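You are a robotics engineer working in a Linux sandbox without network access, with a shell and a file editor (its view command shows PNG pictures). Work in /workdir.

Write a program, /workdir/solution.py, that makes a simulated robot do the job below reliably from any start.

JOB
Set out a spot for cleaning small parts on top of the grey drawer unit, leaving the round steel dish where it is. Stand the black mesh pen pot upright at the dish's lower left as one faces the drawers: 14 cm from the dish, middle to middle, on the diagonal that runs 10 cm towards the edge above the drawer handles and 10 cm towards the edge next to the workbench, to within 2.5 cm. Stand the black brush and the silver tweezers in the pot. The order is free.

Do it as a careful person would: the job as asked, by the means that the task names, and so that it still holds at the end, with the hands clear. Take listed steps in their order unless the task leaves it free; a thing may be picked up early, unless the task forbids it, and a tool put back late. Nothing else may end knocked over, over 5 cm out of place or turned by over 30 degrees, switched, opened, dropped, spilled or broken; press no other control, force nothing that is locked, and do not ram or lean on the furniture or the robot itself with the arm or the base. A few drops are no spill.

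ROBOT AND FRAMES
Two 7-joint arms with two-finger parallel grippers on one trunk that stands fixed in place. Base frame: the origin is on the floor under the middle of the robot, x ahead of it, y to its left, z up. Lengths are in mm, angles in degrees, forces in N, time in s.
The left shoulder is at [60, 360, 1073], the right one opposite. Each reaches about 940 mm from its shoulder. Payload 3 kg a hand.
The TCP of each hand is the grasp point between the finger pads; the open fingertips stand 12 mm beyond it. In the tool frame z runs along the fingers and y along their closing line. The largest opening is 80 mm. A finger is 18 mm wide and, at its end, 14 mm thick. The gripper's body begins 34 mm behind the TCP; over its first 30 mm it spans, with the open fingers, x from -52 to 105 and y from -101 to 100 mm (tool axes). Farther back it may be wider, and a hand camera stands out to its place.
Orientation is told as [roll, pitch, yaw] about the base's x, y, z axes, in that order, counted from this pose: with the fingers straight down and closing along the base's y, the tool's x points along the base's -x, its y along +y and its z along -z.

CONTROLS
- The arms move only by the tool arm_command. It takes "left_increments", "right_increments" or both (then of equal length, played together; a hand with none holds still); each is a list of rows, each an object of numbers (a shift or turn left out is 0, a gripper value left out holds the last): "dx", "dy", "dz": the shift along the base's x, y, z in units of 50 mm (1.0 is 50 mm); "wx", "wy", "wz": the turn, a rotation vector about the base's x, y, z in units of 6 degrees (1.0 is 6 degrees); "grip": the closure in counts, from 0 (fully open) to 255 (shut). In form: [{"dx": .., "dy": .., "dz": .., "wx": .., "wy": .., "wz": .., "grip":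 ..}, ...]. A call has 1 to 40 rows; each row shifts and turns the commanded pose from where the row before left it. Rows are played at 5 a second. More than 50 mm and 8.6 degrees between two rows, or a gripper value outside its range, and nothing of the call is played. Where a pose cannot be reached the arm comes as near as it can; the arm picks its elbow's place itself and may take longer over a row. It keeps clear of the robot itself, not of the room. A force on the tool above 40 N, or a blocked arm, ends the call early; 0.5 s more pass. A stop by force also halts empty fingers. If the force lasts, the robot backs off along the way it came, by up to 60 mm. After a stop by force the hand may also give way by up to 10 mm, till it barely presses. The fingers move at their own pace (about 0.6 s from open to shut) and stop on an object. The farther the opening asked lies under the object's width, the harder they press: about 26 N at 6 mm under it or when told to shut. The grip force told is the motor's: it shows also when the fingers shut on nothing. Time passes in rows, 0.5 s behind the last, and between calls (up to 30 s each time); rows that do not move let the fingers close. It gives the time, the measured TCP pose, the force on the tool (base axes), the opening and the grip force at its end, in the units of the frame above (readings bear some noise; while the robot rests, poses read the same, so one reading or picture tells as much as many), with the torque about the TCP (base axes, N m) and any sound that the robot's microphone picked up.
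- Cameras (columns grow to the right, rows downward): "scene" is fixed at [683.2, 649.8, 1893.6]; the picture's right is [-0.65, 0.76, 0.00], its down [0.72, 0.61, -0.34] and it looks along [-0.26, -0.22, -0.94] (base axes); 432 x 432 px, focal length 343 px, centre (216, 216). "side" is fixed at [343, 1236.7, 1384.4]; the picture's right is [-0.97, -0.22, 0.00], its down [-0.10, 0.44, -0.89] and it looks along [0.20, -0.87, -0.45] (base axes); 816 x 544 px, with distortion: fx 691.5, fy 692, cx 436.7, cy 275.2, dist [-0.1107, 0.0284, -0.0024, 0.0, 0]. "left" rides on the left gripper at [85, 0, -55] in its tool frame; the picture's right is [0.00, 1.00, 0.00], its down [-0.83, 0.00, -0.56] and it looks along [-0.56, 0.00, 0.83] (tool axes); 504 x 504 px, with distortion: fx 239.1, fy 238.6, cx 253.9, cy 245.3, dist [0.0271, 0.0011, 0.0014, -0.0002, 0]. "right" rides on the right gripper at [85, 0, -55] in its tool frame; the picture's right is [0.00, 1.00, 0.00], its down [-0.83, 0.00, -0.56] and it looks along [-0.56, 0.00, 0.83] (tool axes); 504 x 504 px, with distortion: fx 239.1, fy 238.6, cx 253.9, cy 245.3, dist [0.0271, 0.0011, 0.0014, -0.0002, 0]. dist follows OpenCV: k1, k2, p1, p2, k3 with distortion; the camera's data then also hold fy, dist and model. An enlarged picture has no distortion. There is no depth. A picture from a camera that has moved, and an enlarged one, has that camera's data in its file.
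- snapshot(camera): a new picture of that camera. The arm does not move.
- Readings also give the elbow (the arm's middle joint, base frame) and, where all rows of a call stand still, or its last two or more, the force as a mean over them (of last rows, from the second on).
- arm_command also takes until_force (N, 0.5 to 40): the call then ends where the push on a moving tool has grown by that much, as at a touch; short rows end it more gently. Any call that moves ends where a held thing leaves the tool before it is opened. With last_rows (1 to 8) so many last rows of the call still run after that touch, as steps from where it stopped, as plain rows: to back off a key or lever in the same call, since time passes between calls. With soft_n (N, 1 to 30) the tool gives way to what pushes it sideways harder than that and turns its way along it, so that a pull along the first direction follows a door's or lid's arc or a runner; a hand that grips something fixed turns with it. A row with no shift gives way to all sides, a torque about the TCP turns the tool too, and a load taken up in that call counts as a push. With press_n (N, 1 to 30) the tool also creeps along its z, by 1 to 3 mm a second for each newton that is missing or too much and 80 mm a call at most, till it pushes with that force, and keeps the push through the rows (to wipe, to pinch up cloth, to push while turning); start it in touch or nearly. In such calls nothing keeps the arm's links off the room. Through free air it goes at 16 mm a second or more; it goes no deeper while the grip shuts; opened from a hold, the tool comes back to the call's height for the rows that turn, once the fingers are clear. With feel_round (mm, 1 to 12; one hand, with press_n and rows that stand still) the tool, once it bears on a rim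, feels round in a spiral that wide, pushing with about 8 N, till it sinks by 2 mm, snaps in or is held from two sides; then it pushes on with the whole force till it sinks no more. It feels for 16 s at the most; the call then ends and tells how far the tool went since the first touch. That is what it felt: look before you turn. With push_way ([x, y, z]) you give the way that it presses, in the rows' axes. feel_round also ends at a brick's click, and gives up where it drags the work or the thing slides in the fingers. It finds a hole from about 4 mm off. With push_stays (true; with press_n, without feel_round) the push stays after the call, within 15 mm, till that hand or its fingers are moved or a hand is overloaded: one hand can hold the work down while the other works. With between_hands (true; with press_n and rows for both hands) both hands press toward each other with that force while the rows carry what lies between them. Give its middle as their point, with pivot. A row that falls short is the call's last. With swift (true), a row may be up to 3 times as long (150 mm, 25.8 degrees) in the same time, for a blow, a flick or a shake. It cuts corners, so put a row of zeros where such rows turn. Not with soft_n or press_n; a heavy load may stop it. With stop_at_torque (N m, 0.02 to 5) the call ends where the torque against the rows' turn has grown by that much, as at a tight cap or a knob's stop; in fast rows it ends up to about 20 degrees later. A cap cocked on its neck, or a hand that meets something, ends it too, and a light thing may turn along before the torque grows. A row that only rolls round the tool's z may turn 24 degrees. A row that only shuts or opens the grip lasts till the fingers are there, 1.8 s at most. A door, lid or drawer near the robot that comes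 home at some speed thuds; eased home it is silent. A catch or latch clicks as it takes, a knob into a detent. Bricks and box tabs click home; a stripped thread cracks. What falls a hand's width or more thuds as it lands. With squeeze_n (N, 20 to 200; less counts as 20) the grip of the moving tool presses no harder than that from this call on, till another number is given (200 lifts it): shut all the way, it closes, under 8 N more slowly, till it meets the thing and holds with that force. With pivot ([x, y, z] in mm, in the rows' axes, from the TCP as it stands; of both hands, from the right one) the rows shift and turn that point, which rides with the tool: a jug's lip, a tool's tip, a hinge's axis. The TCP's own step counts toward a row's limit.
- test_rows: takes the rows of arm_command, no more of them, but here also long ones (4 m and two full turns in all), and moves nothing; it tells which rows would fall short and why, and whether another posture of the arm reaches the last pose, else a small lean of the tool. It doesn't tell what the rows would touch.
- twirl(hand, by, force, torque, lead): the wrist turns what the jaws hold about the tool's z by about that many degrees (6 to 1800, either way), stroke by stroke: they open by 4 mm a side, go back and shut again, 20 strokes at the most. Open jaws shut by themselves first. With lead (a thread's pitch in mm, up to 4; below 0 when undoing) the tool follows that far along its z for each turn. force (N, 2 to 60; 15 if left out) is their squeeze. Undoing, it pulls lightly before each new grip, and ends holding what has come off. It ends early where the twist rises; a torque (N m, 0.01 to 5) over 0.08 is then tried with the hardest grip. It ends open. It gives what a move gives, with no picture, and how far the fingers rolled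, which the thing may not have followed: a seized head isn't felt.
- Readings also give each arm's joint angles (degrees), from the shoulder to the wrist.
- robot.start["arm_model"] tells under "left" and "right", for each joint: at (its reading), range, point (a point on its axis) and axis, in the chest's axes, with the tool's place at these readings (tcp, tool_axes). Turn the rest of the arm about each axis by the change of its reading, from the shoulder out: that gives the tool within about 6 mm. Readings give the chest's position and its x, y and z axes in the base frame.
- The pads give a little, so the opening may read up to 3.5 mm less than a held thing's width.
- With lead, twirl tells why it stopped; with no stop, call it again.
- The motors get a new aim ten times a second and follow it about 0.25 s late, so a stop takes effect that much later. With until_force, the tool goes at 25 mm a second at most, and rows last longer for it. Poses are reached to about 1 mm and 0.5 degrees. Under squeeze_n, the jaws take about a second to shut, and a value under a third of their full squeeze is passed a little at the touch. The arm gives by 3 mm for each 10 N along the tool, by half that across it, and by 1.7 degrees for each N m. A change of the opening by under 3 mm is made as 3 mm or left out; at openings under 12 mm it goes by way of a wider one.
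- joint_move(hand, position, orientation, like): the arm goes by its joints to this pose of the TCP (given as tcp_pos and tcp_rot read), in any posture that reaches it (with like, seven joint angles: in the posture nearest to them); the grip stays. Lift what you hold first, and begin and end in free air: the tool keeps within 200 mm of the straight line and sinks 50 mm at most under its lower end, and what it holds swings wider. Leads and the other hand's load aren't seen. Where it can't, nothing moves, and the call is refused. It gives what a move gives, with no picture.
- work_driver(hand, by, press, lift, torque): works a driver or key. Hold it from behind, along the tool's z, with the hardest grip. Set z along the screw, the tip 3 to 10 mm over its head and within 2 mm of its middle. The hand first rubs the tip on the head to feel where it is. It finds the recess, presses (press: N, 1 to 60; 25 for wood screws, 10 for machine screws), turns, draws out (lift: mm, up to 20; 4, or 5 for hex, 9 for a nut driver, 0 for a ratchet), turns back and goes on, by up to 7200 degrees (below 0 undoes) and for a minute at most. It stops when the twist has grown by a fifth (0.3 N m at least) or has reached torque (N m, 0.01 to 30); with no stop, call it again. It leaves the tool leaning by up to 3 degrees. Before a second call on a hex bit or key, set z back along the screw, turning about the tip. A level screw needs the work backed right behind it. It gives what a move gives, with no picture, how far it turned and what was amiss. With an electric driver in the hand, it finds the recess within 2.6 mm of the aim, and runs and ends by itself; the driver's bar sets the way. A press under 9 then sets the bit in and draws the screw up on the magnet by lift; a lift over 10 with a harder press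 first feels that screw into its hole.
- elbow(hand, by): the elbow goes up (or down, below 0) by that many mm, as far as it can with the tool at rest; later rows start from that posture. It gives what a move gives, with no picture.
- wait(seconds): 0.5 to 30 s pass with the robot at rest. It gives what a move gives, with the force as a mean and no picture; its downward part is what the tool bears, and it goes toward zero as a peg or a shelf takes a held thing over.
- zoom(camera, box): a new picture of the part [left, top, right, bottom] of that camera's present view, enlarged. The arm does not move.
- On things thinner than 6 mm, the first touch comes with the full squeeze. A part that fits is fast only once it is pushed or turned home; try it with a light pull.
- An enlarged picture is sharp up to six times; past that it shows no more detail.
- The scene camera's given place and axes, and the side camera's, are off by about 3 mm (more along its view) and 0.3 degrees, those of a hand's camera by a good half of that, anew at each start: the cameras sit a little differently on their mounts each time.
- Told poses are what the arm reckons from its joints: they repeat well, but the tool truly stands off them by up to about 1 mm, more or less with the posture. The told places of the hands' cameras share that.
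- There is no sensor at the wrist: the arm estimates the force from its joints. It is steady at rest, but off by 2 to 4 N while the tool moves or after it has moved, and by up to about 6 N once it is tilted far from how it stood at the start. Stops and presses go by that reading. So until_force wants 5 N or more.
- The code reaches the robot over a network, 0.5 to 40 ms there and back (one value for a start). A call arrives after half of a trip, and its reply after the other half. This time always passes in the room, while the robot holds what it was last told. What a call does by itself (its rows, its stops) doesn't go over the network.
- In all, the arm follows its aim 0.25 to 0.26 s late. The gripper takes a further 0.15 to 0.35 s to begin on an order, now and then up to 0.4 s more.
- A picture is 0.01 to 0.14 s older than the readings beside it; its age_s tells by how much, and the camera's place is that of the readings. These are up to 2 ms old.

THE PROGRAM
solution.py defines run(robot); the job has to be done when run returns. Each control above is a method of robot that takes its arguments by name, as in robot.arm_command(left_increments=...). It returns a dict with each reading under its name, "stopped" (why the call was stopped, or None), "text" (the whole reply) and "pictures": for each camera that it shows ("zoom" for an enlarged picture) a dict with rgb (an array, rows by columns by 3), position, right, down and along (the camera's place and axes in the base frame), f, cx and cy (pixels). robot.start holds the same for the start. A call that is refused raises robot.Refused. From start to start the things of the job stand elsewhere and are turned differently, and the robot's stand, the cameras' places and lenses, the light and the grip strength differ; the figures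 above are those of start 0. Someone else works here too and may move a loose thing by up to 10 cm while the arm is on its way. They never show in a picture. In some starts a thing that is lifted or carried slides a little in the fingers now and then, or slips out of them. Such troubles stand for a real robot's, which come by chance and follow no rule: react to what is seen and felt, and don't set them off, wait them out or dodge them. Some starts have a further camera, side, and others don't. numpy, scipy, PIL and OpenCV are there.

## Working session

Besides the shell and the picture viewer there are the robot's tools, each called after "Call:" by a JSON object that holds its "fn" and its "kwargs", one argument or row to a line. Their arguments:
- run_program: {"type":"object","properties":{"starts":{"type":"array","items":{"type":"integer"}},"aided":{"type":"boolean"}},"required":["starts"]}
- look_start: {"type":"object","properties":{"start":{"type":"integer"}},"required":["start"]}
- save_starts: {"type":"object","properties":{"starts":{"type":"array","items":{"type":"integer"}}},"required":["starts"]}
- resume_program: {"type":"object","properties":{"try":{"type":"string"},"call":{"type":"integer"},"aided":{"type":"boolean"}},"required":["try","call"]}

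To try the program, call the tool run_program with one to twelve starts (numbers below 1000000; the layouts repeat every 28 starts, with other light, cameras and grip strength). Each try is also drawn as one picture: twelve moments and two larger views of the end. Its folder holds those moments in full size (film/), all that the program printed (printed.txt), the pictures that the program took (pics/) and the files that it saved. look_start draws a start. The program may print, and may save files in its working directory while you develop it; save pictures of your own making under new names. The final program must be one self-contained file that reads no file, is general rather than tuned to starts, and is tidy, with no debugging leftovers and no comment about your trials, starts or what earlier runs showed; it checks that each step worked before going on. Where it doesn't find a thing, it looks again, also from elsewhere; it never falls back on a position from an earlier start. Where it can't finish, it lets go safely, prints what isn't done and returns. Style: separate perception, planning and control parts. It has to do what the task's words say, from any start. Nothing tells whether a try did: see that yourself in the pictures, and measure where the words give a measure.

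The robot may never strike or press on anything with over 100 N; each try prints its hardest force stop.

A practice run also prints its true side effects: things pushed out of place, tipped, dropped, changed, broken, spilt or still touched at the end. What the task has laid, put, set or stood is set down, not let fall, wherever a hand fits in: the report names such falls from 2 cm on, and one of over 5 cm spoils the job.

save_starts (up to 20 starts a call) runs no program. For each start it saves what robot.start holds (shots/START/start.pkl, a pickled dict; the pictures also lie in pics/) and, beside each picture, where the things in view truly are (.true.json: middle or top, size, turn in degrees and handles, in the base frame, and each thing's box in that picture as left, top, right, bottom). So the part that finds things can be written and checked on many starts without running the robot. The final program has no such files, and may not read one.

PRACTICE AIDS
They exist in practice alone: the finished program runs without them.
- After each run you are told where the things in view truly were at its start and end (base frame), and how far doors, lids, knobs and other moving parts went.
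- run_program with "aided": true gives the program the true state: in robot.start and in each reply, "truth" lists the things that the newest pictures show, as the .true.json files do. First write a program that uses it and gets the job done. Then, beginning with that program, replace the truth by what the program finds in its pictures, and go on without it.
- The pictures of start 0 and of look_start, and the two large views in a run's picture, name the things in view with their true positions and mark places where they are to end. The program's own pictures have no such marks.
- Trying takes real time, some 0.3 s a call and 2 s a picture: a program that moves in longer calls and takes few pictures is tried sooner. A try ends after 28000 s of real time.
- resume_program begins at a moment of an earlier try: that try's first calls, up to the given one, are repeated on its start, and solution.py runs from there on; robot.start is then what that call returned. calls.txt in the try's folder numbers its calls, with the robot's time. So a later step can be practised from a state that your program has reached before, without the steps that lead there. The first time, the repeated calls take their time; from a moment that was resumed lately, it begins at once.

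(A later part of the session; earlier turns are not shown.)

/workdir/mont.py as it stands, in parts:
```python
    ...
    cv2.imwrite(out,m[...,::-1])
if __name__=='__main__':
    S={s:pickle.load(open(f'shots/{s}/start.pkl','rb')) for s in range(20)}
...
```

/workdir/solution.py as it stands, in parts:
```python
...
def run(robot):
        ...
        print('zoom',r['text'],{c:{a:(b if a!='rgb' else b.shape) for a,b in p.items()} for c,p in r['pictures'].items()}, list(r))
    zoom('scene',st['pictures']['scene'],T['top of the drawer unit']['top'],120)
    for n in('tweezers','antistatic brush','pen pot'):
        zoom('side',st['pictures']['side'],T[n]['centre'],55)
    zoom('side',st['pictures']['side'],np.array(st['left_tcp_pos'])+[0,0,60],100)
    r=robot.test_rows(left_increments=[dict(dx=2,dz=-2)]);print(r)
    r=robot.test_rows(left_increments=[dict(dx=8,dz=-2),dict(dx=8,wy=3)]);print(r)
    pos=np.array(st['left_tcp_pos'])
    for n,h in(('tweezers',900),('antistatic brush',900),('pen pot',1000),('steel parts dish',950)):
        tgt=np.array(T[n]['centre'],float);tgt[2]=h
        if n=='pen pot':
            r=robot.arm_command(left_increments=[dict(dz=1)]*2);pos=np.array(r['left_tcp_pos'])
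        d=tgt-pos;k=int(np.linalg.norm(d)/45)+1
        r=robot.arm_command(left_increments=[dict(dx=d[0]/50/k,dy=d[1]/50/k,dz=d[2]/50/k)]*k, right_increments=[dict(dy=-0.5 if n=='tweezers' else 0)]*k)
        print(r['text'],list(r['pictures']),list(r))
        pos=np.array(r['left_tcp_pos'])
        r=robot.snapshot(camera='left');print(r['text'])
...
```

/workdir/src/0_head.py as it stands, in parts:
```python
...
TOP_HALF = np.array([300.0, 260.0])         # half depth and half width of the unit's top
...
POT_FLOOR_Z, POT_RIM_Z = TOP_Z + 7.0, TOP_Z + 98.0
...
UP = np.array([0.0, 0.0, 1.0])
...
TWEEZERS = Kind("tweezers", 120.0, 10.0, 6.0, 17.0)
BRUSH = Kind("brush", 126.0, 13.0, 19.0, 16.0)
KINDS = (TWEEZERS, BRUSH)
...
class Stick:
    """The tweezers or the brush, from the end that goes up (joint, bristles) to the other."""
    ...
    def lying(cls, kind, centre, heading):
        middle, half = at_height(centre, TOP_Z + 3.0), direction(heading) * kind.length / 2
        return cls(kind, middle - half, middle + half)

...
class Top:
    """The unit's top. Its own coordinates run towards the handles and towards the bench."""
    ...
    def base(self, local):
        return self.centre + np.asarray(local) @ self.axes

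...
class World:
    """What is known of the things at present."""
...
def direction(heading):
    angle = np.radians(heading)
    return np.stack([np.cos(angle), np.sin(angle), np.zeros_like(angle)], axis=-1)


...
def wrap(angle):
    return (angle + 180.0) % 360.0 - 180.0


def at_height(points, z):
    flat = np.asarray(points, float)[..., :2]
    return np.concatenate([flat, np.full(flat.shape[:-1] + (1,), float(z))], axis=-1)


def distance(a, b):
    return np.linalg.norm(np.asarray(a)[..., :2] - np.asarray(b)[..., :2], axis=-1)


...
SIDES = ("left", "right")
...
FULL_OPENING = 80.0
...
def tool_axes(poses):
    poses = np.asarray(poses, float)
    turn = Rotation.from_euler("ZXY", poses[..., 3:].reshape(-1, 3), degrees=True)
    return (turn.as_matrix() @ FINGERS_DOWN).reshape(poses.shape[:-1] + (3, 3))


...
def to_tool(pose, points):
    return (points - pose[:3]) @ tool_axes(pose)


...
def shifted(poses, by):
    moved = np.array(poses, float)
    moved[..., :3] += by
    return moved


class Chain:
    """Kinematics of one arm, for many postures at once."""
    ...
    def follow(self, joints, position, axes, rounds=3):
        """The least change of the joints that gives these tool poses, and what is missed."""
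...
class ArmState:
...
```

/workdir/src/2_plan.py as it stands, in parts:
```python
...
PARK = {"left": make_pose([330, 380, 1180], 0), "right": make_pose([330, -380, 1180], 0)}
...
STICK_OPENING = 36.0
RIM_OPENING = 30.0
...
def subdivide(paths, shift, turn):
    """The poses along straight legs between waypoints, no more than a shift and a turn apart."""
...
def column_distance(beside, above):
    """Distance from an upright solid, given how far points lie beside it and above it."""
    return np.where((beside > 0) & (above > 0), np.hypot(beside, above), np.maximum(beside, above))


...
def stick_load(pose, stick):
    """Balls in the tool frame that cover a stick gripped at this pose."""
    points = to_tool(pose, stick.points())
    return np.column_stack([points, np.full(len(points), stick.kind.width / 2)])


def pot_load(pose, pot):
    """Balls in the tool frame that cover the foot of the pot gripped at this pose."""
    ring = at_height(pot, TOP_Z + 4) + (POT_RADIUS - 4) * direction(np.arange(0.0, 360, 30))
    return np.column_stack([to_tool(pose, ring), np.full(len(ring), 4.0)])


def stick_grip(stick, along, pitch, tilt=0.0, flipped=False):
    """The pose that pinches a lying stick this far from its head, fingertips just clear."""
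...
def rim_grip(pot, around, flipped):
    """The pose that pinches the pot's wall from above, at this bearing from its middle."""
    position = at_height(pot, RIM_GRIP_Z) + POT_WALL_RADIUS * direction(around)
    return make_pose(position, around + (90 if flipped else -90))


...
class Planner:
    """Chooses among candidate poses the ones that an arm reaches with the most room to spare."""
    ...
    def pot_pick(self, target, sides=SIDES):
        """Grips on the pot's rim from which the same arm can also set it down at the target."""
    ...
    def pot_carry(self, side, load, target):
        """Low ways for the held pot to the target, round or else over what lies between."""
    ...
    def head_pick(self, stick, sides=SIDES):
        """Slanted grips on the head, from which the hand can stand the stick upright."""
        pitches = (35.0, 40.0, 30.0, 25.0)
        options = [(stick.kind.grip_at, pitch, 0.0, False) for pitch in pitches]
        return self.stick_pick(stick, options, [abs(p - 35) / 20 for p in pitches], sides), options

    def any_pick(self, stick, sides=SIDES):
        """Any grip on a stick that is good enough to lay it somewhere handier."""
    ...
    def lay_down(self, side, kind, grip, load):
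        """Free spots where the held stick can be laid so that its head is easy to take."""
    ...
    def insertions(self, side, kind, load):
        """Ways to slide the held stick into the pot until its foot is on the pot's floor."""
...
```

```bash
cd /workdir/src
cat > 3_control.py <<'E'
# ------------------------------------------------------------------------------------------
# Control
# ------------------------------------------------------------------------------------------

FAST, CARRY, SLOW, FEEL = (45.0, 8.0), (25.0, 6.0), (12.0, 3.0), (3.0, 1.0)    # mm, degrees a row
MAX_ROWS = 40
TOUCH_FORCE = 7.0


class Setback(Exception):
    """A step did not work; the job goes on from a new look at the things."""


class Body:
    """The robot's arms and cameras, with their latest readings."""

    def __init__(self, robot):
        self.robot = robot
        self.reading = start = robot.start
        self.chains = {side: Chain(start["arm_model"][side], start["chest position"],
                                   start["chest axes"]) for side in SIDES}

    def pose(self, side):
        turn = Rotation.from_euler("xyz", self.reading[side + "_tcp_rot"], degrees=True)
        return np.array([*self.reading[side + "_tcp_pos"], *turn.as_euler("ZXY", degrees=True)])

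    def opening(self, side):
        return float(self.reading[side + "_opening"])

    def arms(self):
        return {side: ArmState(self.chains[side], self.pose(side),
                               np.array(self.reading[side + "_joint angles"], float),
                               self.opening(side)) for side in SIDES}

    def rows(self, side, waypoints, pace):
        """Rows of arm_command from the present pose through the waypoints."""
        start, waypoints = self.pose(side), np.array(waypoints, float)
        waypoints[:, 3] -= 360 * np.round((waypoints[0, 3] - start[3]) / 360)
        path = [start]
        for waypoint in waypoints:
            if np.abs(waypoint - path[-1]).max() > 0.05 or len(path) == 1:
                path.append(waypoint)
        poses = np.vstack([start, subdivide(np.array(path), *pace)])
        axes = tool_axes(poses)
        turns = Rotation.from_matrix(axes[1:] @ np.swapaxes(axes[:-1], 1, 2)).as_rotvec(degrees=True)
        steps = np.hstack([np.diff(poses[:, :3], axis=0) / 50, turns / 6])
        return [dict(zip(("dx", "dy", "dz", "wx", "wy", "wz"), map(float, step))) for step in steps]

    def reaches(self, side, waypoints):
        rows = self.rows(side, waypoints, (110.0, 25.0))
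        try:
            return "every row is in reach" in self.robot.test_rows(**{side + "_increments": rows})["text"]
        except self.robot.Refused:
            return False

    def play(self, side, rows, **options):
        """Plays rows and tells why they were stopped, if they were."""
        for first in range(0, len(rows), MAX_ROWS):
            self.reading = self.robot.arm_command(
                **{side + "_increments": rows[first:first + MAX_ROWS]}, **options)
            if self.reading["stopped"]:
                return self.reading["stopped"]
        return None

    def move(self, side, waypoints, pace=FAST, opening=None):
        """Moves through free air; it is a setback if the hand does not arrive."""
        rows = self.rows(side, waypoints, pace)
        if opening is not None:
            rows[0]["grip"] = grip_counts(opening)
        stopped = self.play(side, rows)
        if stopped or np.linalg.norm(self.pose(side)[:3] - waypoints[-1][:3]) > 8:
            raise Setback(f"the {side} hand did not arrive ({stopped or 'it fell short'})")

    def feel(self, side, target, pace=FEEL):
        """Moves gently to the target or to a touch, and tells how far short it stopped."""
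        self.play(side, self.rows(side, [target], pace), until_force=TOUCH_FORCE)
        return float(np.linalg.norm(self.pose(side)[:3] - target[:3]))

    def grip(self, side, opening):
        self.play(side, [{"grip": grip_counts(opening)}])
        return self.opening(side)

    def snapshot(self, camera):
        return self.robot.snapshot(camera=camera)["pictures"][camera]

    def zoom(self, camera, box):
        return self.robot.zoom(camera=camera, box=[int(round(v)) for v in box])["pictures"]["zoom"]


def grip_counts(opening):
    return int(round(255 * (1 - np.clip(opening / FULL_OPENING, 0, 1))))


class Job:
    """Does whatever step is still missing, looking anew before each one."""

    def __init__(self, robot):
        self.body = Body(robot)
        self.eyes = Eyes(self.body)
        self.world = None

    @property
    def planner(self):
        return Planner(self.world, self.body.arms())

    def run(self):
        self.world = self.eyes.first_look()
        for _ in range(12):
            try:
                self.survey()
                step = self.next_step()
                if step is None:
                    break
                step()
            except Setback as setback:
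                print("Setback:", setback)
                self.let_go()

    def next_step(self):
        world = self.world
        if distance(world.pot, world.goal) > 12:
            return self.move_pot
        for kind in KINDS:
            if kind in world.lying:
                return lambda: self.stand_in_pot(kind)
        return None

    def usable(self, plans, limit=np.inf):
        """The best of the plans that the robot itself finds in reach."""
        for plan in plans[:10]:
            if plan.cost < limit and self.body.reaches(plan.side, np.vstack([plan.route, plan.work])):
                return plan
        return None

    def need(self, plans, purpose):
        plan = self.usable(plans)
        if plan is None:
            raise Setback(f"no clear way to {purpose}")
        return plan

    def park(self):
        for side in SIDES:
            if np.abs(self.body.pose(side) - PARK[side]).max() > 60:
                plan = self.need(self.planner.park(side), "draw the arm back")
                self.body.move(side, plan.route, opening=STICK_OPENING)

    def survey(self):
        self.park()
        self.eyes.survey(self.world)

    def let_go(self):
        for side in SIDES:
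            if self.body.opening(side) < 15:
                self.body.grip(side, 25)

    def move_pot(self):
        body, world = self.body, self.world
        plans, options = self.planner.pot_pick(world.goal)
        plan = self.need(plans, "the pot's rim")
        side = plan.side
        body.move(side, plan.route, opening=RIM_OPENING)
        for height in (35.0, 0.0):
            world.pot = self.eyes.pot_close(side, world)
            grip = rim_grip(world.pot, *options[plan.choice])
            if height:
                body.move(side, [shifted(grip, UP * height)], CARRY)
        if body.feel(side, grip) > 4:
            raise Setback("the fingers met something above the pot's rim")
        body.grip(side, 0)
        load = pot_load(body.pose(side), world.pot)
        plan = self.need(self.planner.pot_carry(side, load, world.goal), "carry the pot")
        body.move(side, plan.route[:1], SLOW)
        body.move(side, plan.route[1:], CARRY)
        self.eyes.pot_close(side, world)
        body.feel(side, shifted(plan.work[-1], -3 * UP))
        body.grip(side, RIM_OPENING - 6)
        world.pot = world.goal
        body.move(side, [shifted(body.pose(side), UP * 70)], CARRY)
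        self.eyes.pot_close(side, world)

    def pick_stick(self, plan, option, kind):
        body, world, side = self.body, self.world, plan.side
        body.move(side, plan.route, opening=STICK_OPENING)
        for height in (20.0, 0.0):
            stick = world.lying[kind] = self.eyes.stick_close(side, world, kind)
            grip = stick_grip(stick, *option)
            if height:
                body.move(side, [shifted(grip, UP * height)], CARRY)
        body.feel(side, shifted(grip, -4 * UP))
        print("   touch at", body.pose(side)[2] - grip[2])
        body.move(side, [shifted(body.pose(side), UP * 1.0)], FEEL)
        print("   then at", body.pose(side)[2] - grip[2])
        body.grip(side, 0)
        grip = body.pose(side)
        self.eyes.held(side, world, kind)
        body.move(side, [shifted(grip, UP * 30)], SLOW)
        del world.lying[kind]
        self.eyes.held(side, world, kind)
        return grip, stick_load(grip, stick)

    def stand_in_pot(self, kind):
        body, world = self.body, self.world
        stick = world.lying[kind]
        plans, options = self.planner.head_pick(stick)
        plan = self.usable(plans, 3.5)
        if plan is None:
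            return self.lay_handier(kind)
        side = plan.side
        _, load = self.pick_stick(plan, options[plan.choice], kind)
        plan = self.need(self.planner.insertions(side, kind, load), "the pot's mouth")
        body.move(side, plan.route, CARRY)
        self.eyes.held(side, world, kind)
        pot = self.eyes.pot_close(side, world)
        entry, end = plan.work
        body.move(side, [entry + 0.28 * (end - entry)], SLOW)
        short = body.feel(side, end, (5.0, 1.0))
        print("   short", short)
        self.eyes.held(side, world, kind)
        body.grip(side, kind.width + 10)
        foot = -direction(end[3]) * 32
        world.potted[kind] = Stick(kind, at_height(-foot * 1.3, POT_RIM_Z + 8), at_height(foot, POT_FLOOR_Z))
        here = body.pose(side)
        body.move(side, [shifted(here, -tool_axes(here)[:, 2] * 50 + UP * 20)], CARRY)
        self.eyes.held(side, world, kind)

    def lay_handier(self, kind):
        body, world = self.body, self.world
        plans, options = self.planner.any_pick(world.lying[kind])
        plan = self.need(plans, f"the {kind.name}")
        side = plan.side
        print("   relay", options[plan.choice])
        grip, load = self.pick_stick(plan, options[plan.choice], kind)
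        plan = self.need(self.planner.lay_down(side, kind, grip, load), f"lay the {kind.name} down")
        body.move(side, plan.route, CARRY)
        body.move(side, [shifted(plan.work[-1], UP * 12)], SLOW)
        body.feel(side, plan.work[-1])
        body.grip(side, STICK_OPENING - 10)
        body.move(side, [shifted(body.pose(side), UP * 60)], CARRY)


def run(robot):
    Job(robot).run()
E
cat > truth_eyes.py <<'E'
NAMES={TWEEZERS:'tweezers',BRUSH:'antistatic brush'}
class Eyes:
    def __init__(s,body): s.body=body; s.T={}; s.up(body.robot.start)
    def up(s,r):
        for t in r.get('truth',[]): s.T[t['name']]=t
    def first_look(s):
        u=s.T['top of the drawer unit']; top=Top(np.array(u['top'][:2]),u['yaw'])
        def gear(l):
            d=np.abs(l-[270,410])-[45,88]
            return column_distance(d[...,0],d[...,1])
        w=World(top,gear); s.fill(w); return w
    def stick(s,k):
        t=s.T[NAMES[k]]
        return Stick.lying(k,t['centre'][:2],t['yaw']+(180 if k is BRUSH else 0))
    def fill(s,w):
        if 'steel parts dish' in s.T: w.dish=np.array(s.T['steel parts dish']['centre'][:2])
        w.pot=np.array(s.T['pen pot']['centre'][:2])
        w.lying={k:s.stick(k) for k in KINDS if s.T[NAMES[k]]['centre'][2]<825}
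    def snap(s,c):
        r=s.body.robot.snapshot(camera=c); s.up(r); REC(s.body,c,r); return r['pictures'][c]
    def zoom(s,c,pic,pts,pad):
        d=pts-pic['position'];w=d@pic['along']
        u=pic['cx']+pic['f']*d@pic['right']/w;v=pic['cy']+pic['f']*d@pic['down']/w
        H,W=pic['rgb'].shape[:2]
        h=max(np.ptp(u),np.ptp(v))/2+pad;cu,cv=(u.min()+u.max())/2,(v.min()+v.max())/2
        h=min(h,H/2);cu=np.clip(cu,h,W-h);cv=np.clip(cv,h,H-h)
        r=s.body.robot.zoom(camera=c,box=[int(cu-h),int(cv-h),int(cu+h),int(cv+h)]);s.up(r);REC(s.body,c,r)
    def survey(s,w):
        p=s.snap('scene')
        for a,b in product((-1,1),(-1,1)):
            if a==b==1 or not w.potted and not getattr(s,'done',0):
                s.zoom('scene',p,at_height(w.top.base(np.array([[0,0],[a,0],[a,b],[0,b]])*TOP_HALF),800),10)
        s.done=1
        s.fill(w); print('survey',{n:(t['centre'],t['yaw'],t['tilt']) for n,t in s.T.items() if n in('pen pot','tweezers','antistatic brush','steel parts dish')})
    def pot_close(s,side,w):
        s.snap(side); return np.array(s.T['pen pot']['centre'][:2])
    def stick_close(s,side,w,k):
        s.snap(side); return s.stick(k)
    def held(s,side,w,k):
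        s.snap(side); t=s.T[NAMES[k]]; print('   held',k.name,t['centre'],t['yaw'],t['tilt'],'in tool',np.round(to_tool(s.body.pose(side),np.array(t['centre'])),1),'open',s.body.opening(side))
E
cat > dev.py <<'E'
import pickle as _pk, time as _tm
_RECS=[]
def REC(body,cam,r):
    pic=list(r['pictures'].values())[0]
    _RECS.append(dict(cam=cam,zoom='zoom' in r['pictures'],pic=pic,truth=r.get('truth'),reading={k:v for k,v in body.reading.items() if k not in('pictures','text','truth','arm_model')}))
_play=Body.play
def _p(self,side,rows,**o):
    s=_play(self,side,rows,**o); r=self.reading
    print(f" t={r['time']:.1f} {side[0]} n={len(rows)} {o or ''} pose={np.round(self.pose(side),1).tolist()} q={np.round(r[side+'_joint angles']).astype(int).tolist()} F={r[side+'_ft_force']} open={r[side+'_opening']} gf={r[side+'_grip_force']}", ('STOP '+s) if s else '', [l for l in r['text'].split('\n') if 'sound' in l or 'short' in l] or '')
    return s
Body.play=_p
_us=Job.usable
def _u(self,plans,limit=np.inf):
    p=_us(self,plans,limit); print(' plans',len(plans),[(q.side[0],round(float(q.cost),2)) for q in plans[:4]],'->',None if p is None else [i for i,q in enumerate(plans) if q is p],'cpu',round(_tm.process_time(),1)); return p
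Job.usable=_u
_run=run
def run(robot):
    try: _run(robot)
    finally:
        for r in _RECS:
            r['pic']=dict(r['pic']); r['pic']['rgb']=cv2.imencode('.png',r['pic']['rgb'])[1]
        _pk.dump(dict(start={k:v for k,v in robot.start.items() if k!='pictures'},recs=_RECS),open('recs.pkl','wb'))
E
cd ..; cat src/0_head.py src/2_plan.py src/3_control.py src/truth_eyes.py src/dev.py > solution.py
cat > fake.py <<'E'
# offline stand-in: kinematics only
import pickle,json,glob,sys,time,numpy as np
import solution as S
from scipy.spatial.transform import Rotation as Rot
class Fake:
    class Refused(Exception):pass
    def __init__(s,n):
        s.start=pickle.load(open(f'shots/{n}/start.pkl','rb'));th={}
        for f in glob.glob(f'shots/{n}/pics/*.true.json'):
            for t in json.load(open(f))['things']: th[t['name']]=t
        th.setdefault('steel parts dish',dict(name='steel parts dish',centre=[660.,-130,815]))
        s.start['truth']=list(th.values())
if __name__=='__main__':
  for n in map(int,sys.argv[1:]):
    r=Fake(n);j=S.Job(r);w=j.world=j.eyes.first_look();arms=j.body.arms();t0=time.time();o=f'{n}:'
    def go(arm,path):
        P=S.subdivide(np.vstack([arm.pose,path]),40,8);q=arm.joints[None]
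        for p in P:q,_,_=arm.chain.follow(q,p[None,:3],S.tool_axes(p)[None])
        p=P[-1].copy();p[3]=S.wrap(p[3]);return S.ArmState(arm.chain,p,q[0],36.)
    for side in S.SIDES:
        p=S.Planner(w,arms).park(side); o+=f' park {p[0].cost:.1f}' if p else ' NOPARK'
        if p: arms[side]=go(arms[side],p[0].route)
    ps,op=S.Planner(w,arms).pot_pick(w.goal);p=ps[0];a=dict(arms);a[p.side]=go(a[p.side],np.vstack([p.route,p.work]))
    c=S.Planner(w,a).pot_carry(p.side,S.pot_load(a[p.side].pose,w.pot),w.goal);o+=f' | pot {p.side[0]} {p.cost:.1f} carry '+(f'{c[0].cost:.1f}' if c else 'NONE')
    w.pot=w.goal
    for k in S.KINDS:
        st=w.lying[k];ps,op=S.Planner(w,arms).head_pick(st);o+=f' | {k.name} '
        if ps and ps[0].cost<3.5:
            p=ps[0];o+=f'{p.side[0]} {p.cost:.1f} p{op[p.choice][1]:.0f}';a=dict(arms);g=p.work[-1];a[p.side]=go(a[p.side],np.vstack([p.route,p.work,S.shifted(g,S.UP*30)]));del w.lying[k]
            c=S.Planner(w,a).insertions(p.side,k,S.stick_load(g,st));o+=' ins '+(f'{c[0].cost:.1f}' if c else 'NONE')
            if c:
                f=-S.direction(c[0].work[-1][3])*32;w.potted[k]=S.Stick(k,S.at_height(-f*1.3,906),S.at_height(f,807))
        else:
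            o+=f'({ps[0].cost:.1f})' if ps else '(none)'
            ps,op=S.Planner(w,arms).any_pick(st)
            if not ps:o+=' NOPICK';continue
            p=ps[0];o+=f' relay {p.side[0]} {p.cost:.1f} {np.round(op[p.choice]).tolist()}';a=dict(arms);g=p.work[-1];a[p.side]=go(a[p.side],np.vstack([p.route,p.work,S.shifted(g,S.UP*30)]));del w.lying[k]
            c=S.Planner(w,a).lay_down(p.side,k,g,S.stick_load(g,st));o+=' lay '+(f'{c[0].cost:.1f}' if c else 'NONE')
    print(o,f'[{time.time()-t0:.1f}s]')
E
python3 fake.py $(seq 0 19)
```

```text
0: park 0.0 park 0.2 | pot l 0.8 carry 1.1 | tweezers (none) relay l 0.7 [60.0, 15.0, 0.0, 0.0] lay 0.4 | brush l 2.1 p25 ins 1.1 [1.0s]
1: park 0.1 park 0.1 | pot l 0.2 carry 0.7 | tweezers r 0.3 p35 ins 0.4 | brush l 0.9 p30 ins 3.7 [1.0s]
2: park 0.2 park 0.0 | pot r 0.2 carry 1.0 | tweezers r 0.3 p35 ins 0.4 | brush r 1.5 p25 ins 2.1 [0.8s]
3: park 0.1 park 0.1 | pot r 0.2 carry 0.7 | tweezers r 0.2 p35 ins 0.4 | brush (none) relay l 0.3 [63.0, 0.0, 0.0, 1.0] lay 0.2 [0.8s]
4: park 0.2 park 0.1 | pot r 0.2 carry 0.7 | tweezers (none) relay l 0.3 [60.0, 0.0, 0.0, 0.0] lay 0.4 | brush (none) relay l 0.6 [63.0, 15.0, 0.0, 0.0] lay 0.5 [1.3s]
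5: park 0.1 park 0.1 | pot r 0.2 carry 0.7 | tweezers l 2.1 p35 ins 1.1 | brush r 0.7 p35 ins 2.1 [0.9s]
6: park 0.2 park 0.1 | pot r 0.3 carry 0.7 | tweezers r 0.4 p35 ins 0.4 | brush (none) relay r 4.1 [88.0, 15.0, -12.0, 1.0] lay 1.0 [1.0s]
7: park 0.2 park 0.1 | pot r 0.2 carry 0.7 | tweezers (none) relay r 0.4 [60.0, 15.0, 0.0, 1.0] lay 0.6 | brush (none) relay l 0.3 [63.0, 0.0, 0.0, 0.0] lay 0.3 [1.2s]
8: park 0.1 park 0.1 | pot l 0.3 carry 1.0 | tweezers r 0.3 p35 ins 0.3 | brush r 0.9 p40 ins 2.3 [0.7s]
9: park 0.2 park 0.0 | pot r 0.2 carry 1.0 | tweezers r 0.2 p35 ins 0.3 | brush (none) relay r 2.0 [112.0, 0.0, 12.0, 0.0] lay 1.7 [1.0s]
10: park 0.1 park 0.1 | pot r 0.2 carry 0.7 | tweezers l 1.7 p25 ins 0.4 | brush (none) relay l 0.3 [63.0, 0.0, 0.0, 1.0] lay 0.3 [0.9s]
11: park 0.1 park 0.2 | pot l 2.0 carry 1.1 | tweezers l 0.3 p35 ins 0.8 | brush l 0.4 p35 ins 1.9 [0.8s]
12: park 0.2 park 0.1 | pot r 0.3 carry 1.0 | tweezers r 0.3 p35 ins 0.3 | brush (none) relay r 0.9 [63.0, 42.0, 0.0, 1.0] lay 0.9 [0.9s]
13: park 0.1 park 0.1 | pot l 0.9 carry 0.7 | tweezers l 0.3 p35 ins 0.6 | brush (none) relay l 0.4 [88.0, 0.0, 0.0, 1.0] lay 0.3 [1.0s]
14: park 0.2 park 0.1 | pot r 0.3 carry 1.5 | tweezers l 0.3 p35 ins 0.3 | brush r 1.1 p25 ins 1.9 [0.8s]
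15: park 0.2 park 0.1 | pot l 0.3 carry 0.9 | tweezers r 0.4 p35 ins 0.6 | brush (4.1) relay l 3.1 [14.0, 30.0, -12.0, 0.0] lay NONE [1.1s]
16: park 0.1 park 0.1 | pot r 0.3 carry 0.7 | tweezers r 0.4 p35 ins 0.5 | brush (none) relay r 0.4 [63.0, 0.0, 0.0, 1.0] lay 1.9 [1.1s]
17: park 0.1 park 0.1 | pot l 0.3 carry 0.7 | tweezers l 0.4 p35 ins 0.3 | brush (none) relay r 0.9 [14.0, 0.0, 0.0, 1.0] lay 0.6 [0.9s]
18: park 0.1 park 0.1 | pot r 0.4 carry 0.8 | tweezers l 0.4 p35 ins 0.3 | brush l 1.0 p40 ins 2.7 [0.7s]
19: park 0.2 park 0.1 | pot l 0.3 carry 1.5 | tweezers r 0.4 p35 ins 0.4 | brush (none) relay r 2.2 [63.0, 30.0, -12.0, 1.0] lay 0.8 [1.2s]
```

Call:
{"fn": "run_program", "kwargs": {
  "starts": [1,3,8],
  "aided": true
}}

```text
start 1: the program ran to its end; ended at 257 s after 222 calls; force stops 0; side effects: brush on the floor; picture: runs/003_start1/film.png
truly, at the start (base frame, mm): pen pot middle [540.0, 28.0, 849.0], turned 24.0 degrees; top of the drawer unit top [728.0, -106.0, 800.0], turned 135.0 degrees; antistatic brush middle [878.0, 19.0, 809.0], turned 154.0 degrees; tweezers middle [501.0, -192.0, 803.0], turned -45.0 degrees; extractor fan middle [830.0, 372.0, 896.0], turned to -0.0 degrees (shut 0.0, open 360.0); steel parts dish middle [684.0, -86.0, 815.0], turned 135.0 degrees; fume extractor middle [827.0, 375.0, 890.0], turned -135.0 degrees; extractor key middle [764.0, 356.0, 828.0], slid to -0.0 (shut 0.0, open 2.0)
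truly, at the end (base frame, mm): pen pot middle [691.0, 51.0, 849.0], turned 23.0 degrees; top of the drawer unit top [728.0, -106.0, 800.0], turned 135.0 degrees; antistatic brush middle [908.0, 184.0, 6.0], turned 109.0 degrees; tweezers middle [693.0, 53.0, 855.0], turned -94.0 degrees; fume extractor middle [827.0, 375.0, 890.0], turned -135.0 degrees; extractor fan middle [830.0, 372.0, 896.0], turned to -0.0 degrees (shut 0.0, open 360.0); fume extractor cord middle [1086.0, 147.0, 817.0]; temperature dial middle [989.0, 452.0, 830.0], turned to 0.0 degrees (shut 0.0, open 250.0); soldering station middle [1059.0, 426.0, 845.0], turned -135.0 degrees; steel parts dish middle [684.0, -86.0, 815.0], turned 135.0 degrees; top drawer middle [682.0, -60.0, 693.0], slid to 0.0 (shut 0.0, open 475.0); soldering station cord middle [1267.0, 228.0, 821.0]; alcohol pad tin middle [647.0, 506.0, 809.0], turned -135.0 degrees; fume extractor plug middle [1229.0, -27.0, 960.0], turned -135.0 degrees; scorched soldering board middle [776.0, 603.0, 803.0], turned 138.0 degrees; second drawer middle [682.0, -60.0, 569.0], slid to 0.0 (shut 0.0, open 475.0)
truly, parts that move: extractor fan turns from 0 (shut) to 360 (open) degrees: -0 at the start, -0 to -0 on the way, -0 at the end; extractor key slides from 0 (shut) to 2 (open) mm: -0 at the start, -0 to -0 on the way, -0 at the end; top drawer slides from 0 (shut) to 475 (open) mm: 0 at the start, 0 to 0 on the way, 0 at the end; second drawer slides from 0 (shut) to 475 (open) mm: 0 at the start, 0 to 0 on the way, 0 at the end; third drawer slides from 0 (shut) to 475 (open) mm: 0 at the start, 0 to 0 on the way, 0 at the end; temperature dial turns from 0 (shut) to 250 (open) degrees: 0 at the start, 0 to 0 on the way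, 0 at the end
n=0.0 gf=35.0  
   held brush [908.0, 184.0, 6.0] 109.0 90 in tool [ 21.6 325.9 751.3] open 0.0
 t=238.3 l n=3  pose=[892.6, 204.8, 854.2, 109.0, -23.9, 0.2] q=[-138, -83, 114, 53, 64, 52, 104] F=[0.1, 0.1, 0.0] open=0.0 gf=34.6  
   held brush [908.0, 184.0, 6.0] 109.0 90 in tool [ 21.7 336.5 778.7] open 0.0
 plans 0 [] -> None cpu 10.1
Setback: no clear way to lay the brush down
 t=239.5 l n=1  pose=[892.5, 204.5, 854.9, 109.0, -24.0, 0.2] q=[-138, -83, 114, 53, 64, 52, 104] F=[-0.2, -0.1, -0.5] open=25.0 gf=0.1  
 plans 2 [('l', 1.31), ('l', 1.8)] -> [0] cpu 10.1
 t=243.9 l n=19  pose=[330.3, 379.8, 1178.8, -0.1, -0.4, -0.4] q=[-46, -62, 25, 146, 23, 93, -32] F=[0.4, -0.1, 0.9] open=35.8 gf=0.1  
survey {'pen pot': ([691.0, 51.0, 849.0], 23.0, 0), 'antistatic brush': ([908.0, 184.0, 6.0], 109.0, 90), 'tweezers': ([693.0, 53.0, 855.0], -94.0, 55), 'steel parts dish': ([684.0, -86.0, 815.0], 135.0, 0)}
 plans 0 [] -> None cpu 10.1
 plans 15 [('l', 4.01), ('l', 4.49), ('l', 4.59), ('l', 4.62)] -> [0] cpu 11.0
   relay (np.float64(38.5), 0.0, -24.0, False)
 t=249.2 l n=19  pose=[893.3, 204.5, 896.0, 108.9, -23.6, 0.1] q=[-138, -80, 113, 54, 62, 55, 104] F=[-0.3, 0.6, 1.1] open=35.8 gf=0.0  
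 t=250.4 l n=3  pose=[891.8, 204.3, 840.1, 109.1, -24.0, 0.2] q=[-138, -84, 115, 53, 64, 51, 105] F=[-0.4, 0.9, 1.5] open=35.8 gf=0.0  
 t=252.3 l n=8 {'until_force': 7.0} pose=[893.0, 203.8, 824.6, 109.0, -23.9, 0.1] q=[-140, -86, 115, 51, 64, 50, 106] F=[0.0, 1.4, 1.8] open=35.8 gf=0.1 STOP stopped in row 7 (left hand): the force on the tool changed by as much as was asked; the commanded pose now lies on the row's line, as far along as the tool got 
   touch at 4.299353325234847
 t=253.1 l n=1  pose=[893.1, 205.1, 825.3, 109.1, -23.9, 0.2] q=[-140, -86, 115, 51, 64, 50, 106] F=[-0.1, 0.8, 0.6] open=35.8 gf=0.0  
   then at 4.999353325234779
 t=254.2 l n=1  pose=[893.1, 205.1, 825.3, 109.1, -23.9, 0.2] q=[-140, -86, 115, 51, 64, 50, 106] F=[-0.2, 0.8, 0.6] open=0.0 gf=34.3  
   held brush [908.0, 184.0, 6.0] 109.0 90 in tool [ 21.9 325.4 752. ] open 0.0
 t=255.3 l n=3  pose=[892.9, 204.8, 855.6, 109.1, -23.9, 0.2] q=[-138, -83, 114, 53, 63, 52, 105] F=[0.7, 0.7, 0.9] open=0.0 gf=34.6  
   held brush [908.0, 184.0, 6.0] 109.0 90 in tool [ 21.6 337.4 779.9] open 0.0
 plans 0 [] -> None cpu 11.4
Setback: no clear way to lay the brush down
 t=256.7 l n=1  pose=[893.0, 204.8, 855.5, 109.0, -23.9, 0.1] q=[-138, -83, 114, 53, 63, 52, 105] F=[0.8, 0.9, -0.4] open=25.0 gf=0.0

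start 3: the program ran to its end; ended at 150 s after 132 calls; force stops 0; side effects: none; picture: runs/003_start3/film.png
truly, at the start (base frame, mm): pen pot middle [407.0, -4.0, 849.0], turned -140.0 degrees; top of the drawer unit top [658.0, -106.0, 800.0], turned 135.0 degrees; antistatic brush middle [650.0, 137.0, 809.0], turned -171.0 degrees; tweezers middle [328.0, -68.0, 803.0], turned 155.0 degrees; steel parts dish middle [585.0, -144.0, 815.0], turned 135.0 degrees; extractor fan middle [759.0, 372.0, 896.0], turned to -0.0 degrees (shut 0.0, open 360.0); fume extractor middle [757.0, 375.0, 890.0], turned -135.0 degrees; extractor key middle [693.0, 356.0, 828.0], slid to -0.0 (shut 0.0, open 2.0)
truly, at the end (base frame, mm): pen pot middle [584.0, -3.0, 849.0], turned -138.0 degrees; top of the drawer unit top [658.0, -106.0, 800.0], turned 135.0 degrees; antistatic brush middle [587.0, 7.0, 863.0], turned 166.0 degrees; tweezers middle [585.0, -4.0, 854.0], turned 133.0 degrees; sponge middle [495.0, 566.0, 816.0]
truly, parts that move: extractor fan turns from 0 (shut) to 360 (open) degrees: -0 at the start, -0 to -0 on the way, -0 at the end; extractor key slides from 0 (shut) to 2 (open) mm: -0 at the start, -0 to -0 on the way, -0 at the end; top drawer slides from 0 (shut) to 475 (open) mm: 0 at the start, 0 to 0 on the way, 0 at the end; second drawer slides from 0 (shut) to 475 (open) mm: 0 at the start, 0 to 0 on the way, 0 at the end; third drawer slides from 0 (shut) to 475 (open) mm: 0 at the start, 0 to 0 on the way, 0 at the end; temperature dial turns from 0 (shut) to 250 (open) degrees: 0 at the start, 0 to 0 on the way, 0 at the end
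836.6, -177.0, 0.0, 34.7] q=[42, 43, 4, 96, -64, 28, -84] F=[-0.3, 0.9, 1.1] open=36.0 gf=0.0  
 t=127.6 r n=9 {'until_force': 7.0} pose=[579.4, 152.6, 815.2, -177.0, 0.1, 35.1] q=[43, 46, 2, 95, -66, 27, -81] F=[-1.5, 0.1, 2.3] open=36.0 gf=0.1 STOP stopped in row 9 (right hand): the force on the tool changed by as much as was asked; the commanded pose now lies on the row's line, as far along as the tool got 
   touch at -0.792012458627255
 t=128.4 r n=1  pose=[579.5, 152.6, 816.2, -177.0, 0.2, 35.1] q=[43, 45, 3, 95, -66, 27, -81] F=[-1.0, -0.2, 0.9] open=36.0 gf=0.0  
   then at 0.207987541372745
 t=129.5 r n=1  pose=[579.5, 152.6, 816.2, -177.0, 0.2, 35.1] q=[43, 45, 3, 95, -66, 27, -81] F=[-1.0, -0.2, 0.9] open=12.0 gf=29.9  
   held brush [626.0, 155.0, 810.0] -177.0 0 in tool [34.5  0.  31.8] open 12.0
 t=130.7 r n=3  pose=[579.5, 151.9, 846.1, -177.1, 0.2, 35.1] q=[42, 42, 4, 97, -64, 28, -84] F=[-1.2, -0.2, -1.4] open=12.0 gf=29.8  
   held brush [626.0, 154.0, 839.0] -177.0 0 in tool [34.   0.2 32.6] open 12.0
 plans 24 [('r', 1.85), ('r', 1.85), ('r', 1.85), ('r', 1.85)] -> [0] cpu 2.6
 t=136.0 r n=22  pose=[547.4, 35.7, 1054.8, 149.8, -0.3, -37.0] q=[8, 28, 27, 87, 21, 85, -121] F=[-0.2, -1.9, -1.1] open=12.0 gf=29.8  
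   held brush [552.0, 33.0, 1008.0] 151.0 75 in tool [32.4  0.3 34.2] open 12.0
 t=137.4 r n=4  pose=[559.5, 28.3, 1015.8, 149.8, 0.2, -36.9] q=[8, 32, 26, 87, 19, 82, -123] F=[-1.5, -1.7, -1.1] open=12.0 gf=30.0  
 t=142.3 r n=21 {'until_force': 7.0} pose=[587.1, 13.8, 919.3, 150.2, -0.2, -36.6] q=[8, 41, 24, 86, 16, 76, -127] F=[-2.0, -2.9, 0.0] open=12.0 gf=29.8  
   short 1.5222841991257738
   held brush [592.0, 11.0, 872.0] 150.0 74 in tool [32.7  0.2 34.6] open 12.0
 t=143.5 r n=1  pose=[586.6, 13.8, 919.3, 150.2, -0.1, -36.7] q=[8, 41, 24, 86, 16, 76, -127] F=[-1.1, -1.7, -0.7] open=23.1 gf=0.0  
 t=144.6 r n=3  pose=[612.2, -1.7, 979.0, 150.2, -0.1, -36.6] q=[8, 40, 22, 78, 16, 85, -126] F=[-1.7, -2.7, -0.9] open=23.1 gf=0.1  
   held brush [587.0, 7.0, 863.0] 166.0 59 in tool [ 48.1   5.1 108.7] open 23.1
 plans 4 [('r', 0.42), ('r', 0.63), ('r', 0.9), ('r', 1.1)] -> [0] cpu 2.7
 t=149.7 r n=22  pose=[330.3, -379.2, 1180.6, -0.3, 0.1, -0.4] q=[-30, -57, 16, 146, 14, 89, -20] F=[-0.3, 0.4, -0.3] open=36.1 gf=0.1  
survey {'pen pot': ([584.0, -3.0, 849.0], -138.0, 0), 'antistatic brush': ([587.0, 7.0, 863.0], 166.0, 59), 'tweezers': ([585.0, -4.0, 854.0], 133.0, 54), 'steel parts dish': ([585.0, -144.0, 815.0], 135.0, 0)}

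start 8: the program ran to its end; ended at 121 s after 103 calls; force stops 0; side effects: none; picture: runs/003_start8/film.png
truly, at the start (base frame, mm): pen pot middle [437.0, -171.0, 849.0], turned -114.0 degrees; top of the drawer unit top [658.0, -106.0, 800.0], turned 135.0 degrees; antistatic brush middle [745.0, -248.0, 809.0], turned -145.0 degrees; tweezers middle [388.0, -10.0, 803.0], turned -76.0 degrees; steel parts dish middle [681.0, -16.0, 815.0], turned 135.0 degrees
truly, at the end (base frame, mm): pen pot middle [681.0, 126.0, 849.0], turned -115.0 degrees; top of the drawer unit top [658.0, -106.0, 800.0], turned 135.0 degrees; antistatic brush middle [679.0, 122.0, 862.0], turned -21.0 degrees; tweezers middle [679.0, 145.0, 861.0], turned -116.0 degrees; sponge middle [495.0, 566.0, 816.0]
truly, parts that move: top drawer slides from 0 (shut) to 475 (open) mm: 0 at the start, 0 to 0 on the way, 0 at the end; second drawer slides from 0 (shut) to 475 (open) mm: 0 at the start, 0 to 0 on the way, 0 at the end; extractor key slides from 0 (shut) to 2 (open) mm: -0 at the start, -0 to -0 on the way, -0 at the end; extractor fan turns from 0 (shut) to 360 (open) degrees: -0 at the start, -0 to -0 on the way, -0 at the end; temperature dial turns from 0 (shut) to 250 (open) degrees: 0 at the start, 0 to 0 on the way, 0 at the end
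] q=[-121, -52, 123, 114, 108, 46, 80] F=[0.7, 0.1, 2.4] open=35.8 gf=0.0  
 t=99.2 r n=9 {'until_force': 7.0} pose=[707.0, -275.1, 814.6, -145.4, 0.0, 35.1] q=[-122, -55, 125, 113, 111, 45, 78] F=[-0.1, -0.1, 2.5] open=35.6 gf=0.1 STOP stopped in row 9 (right hand): the force on the tool changed by as much as was asked; the commanded pose now lies on the row's line, as far along as the tool got 
   touch at -1.3920124586272777
 t=100.0 r n=1  pose=[706.8, -275.2, 815.9, -145.4, 0.0, 35.1] q=[-122, -54, 125, 113, 110, 45, 79] F=[-0.6, -0.1, 2.0] open=35.8 gf=0.1  
   then at -0.09201245862732321
 t=101.5 r n=1  pose=[706.9, -275.2, 815.9, -145.3, -0.2, 34.6] q=[-122, -54, 125, 113, 110, 46, 79] F=[0.0, 0.4, 2.5] open=12.1 gf=32.1  
   held brush [745.0, -248.0, 810.0] -145.0 0 in tool [35.2 -0.7 31.4] open 12.1
 t=102.6 r n=3  pose=[706.8, -274.7, 844.8, -145.3, -0.2, 34.6] q=[-120, -52, 122, 114, 106, 46, 82] F=[-1.2, -0.4, 0.4] open=12.1 gf=31.9  
   held brush [745.0, -247.0, 839.0] -145.0 0 in tool [35.5 -1.  31.6] open 12.1
 plans 24 [('r', 2.85), ('r', 2.95), ('r', 2.98), ('r', 3.04)] -> [0] cpu 2.1
 t=108.9 r n=28  pose=[707.2, 80.8, 1055.0, -44.8, 0.1, -37.3] q=[-106, -66, 110, 56, 24, 75, 73] F=[0.5, -0.8, -0.4] open=12.1 gf=32.3  
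   held brush [701.0, 87.0, 1009.0] -44.0 72 in tool [34.9 -0.  31.3] open 12.1
 t=110.3 r n=4  pose=[698.6, 88.8, 1016.3, -44.9, 0.2, -37.3] q=[-103, -68, 110, 60, 26, 72, 74] F=[-0.1, 1.0, 0.0] open=12.1 gf=32.5  
 t=115.0 r n=21 {'until_force': 7.0} pose=[674.8, 112.0, 917.5, -44.9, -0.1, -37.6] q=[-100, -75, 112, 63, 28, 66, 79] F=[0.1, -0.1, -0.1] open=12.1 gf=31.8  
   short 1.1095294274682406
   held brush [669.0, 118.0, 871.0] -43.0 72 in tool [35.   0.2 31.8] open 12.1
 t=116.1 r n=1  pose=[674.7, 112.4, 917.5, -44.9, -0.2, -37.6] q=[-100, -75, 112, 63, 28, 66, 79] F=[0.3, -0.4, -0.6] open=23.1 gf=0.1  
 t=117.2 r n=3  pose=[653.8, 133.2, 976.6, -44.9, -0.2, -37.6] q=[-98, -72, 110, 61, 27, 73, 79] F=[0.6, -0.2, 0.3] open=23.1 gf=0.0  
   held brush [679.0, 122.0, 862.0] -21.0 56 in tool [ 49.5  10.2 106.5] open 23.1
 plans 2 [('r', 0.72), ('r', 1.19)] -> [0] cpu 2.2
 t=121.2 r n=16  pose=[328.9, -378.9, 1179.1, -0.1, -0.1, 0.1] q=[-23, -55, 12, 147, 10, 88, -16] F=[0.1, 0.3, 0.7] open=36.1 gf=0.1  
survey {'pen pot': ([681.0, 126.0, 849.0], -115.0, 0), 'antistatic brush': ([679.0, 122.0, 862.0], -21.0, 56), 'tweezers': ([679.0, 145.0, 861.0], -116.0, 70), 'steel parts dish': ([681.0, -16.0, 815.0], 135.0, 0)}
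```

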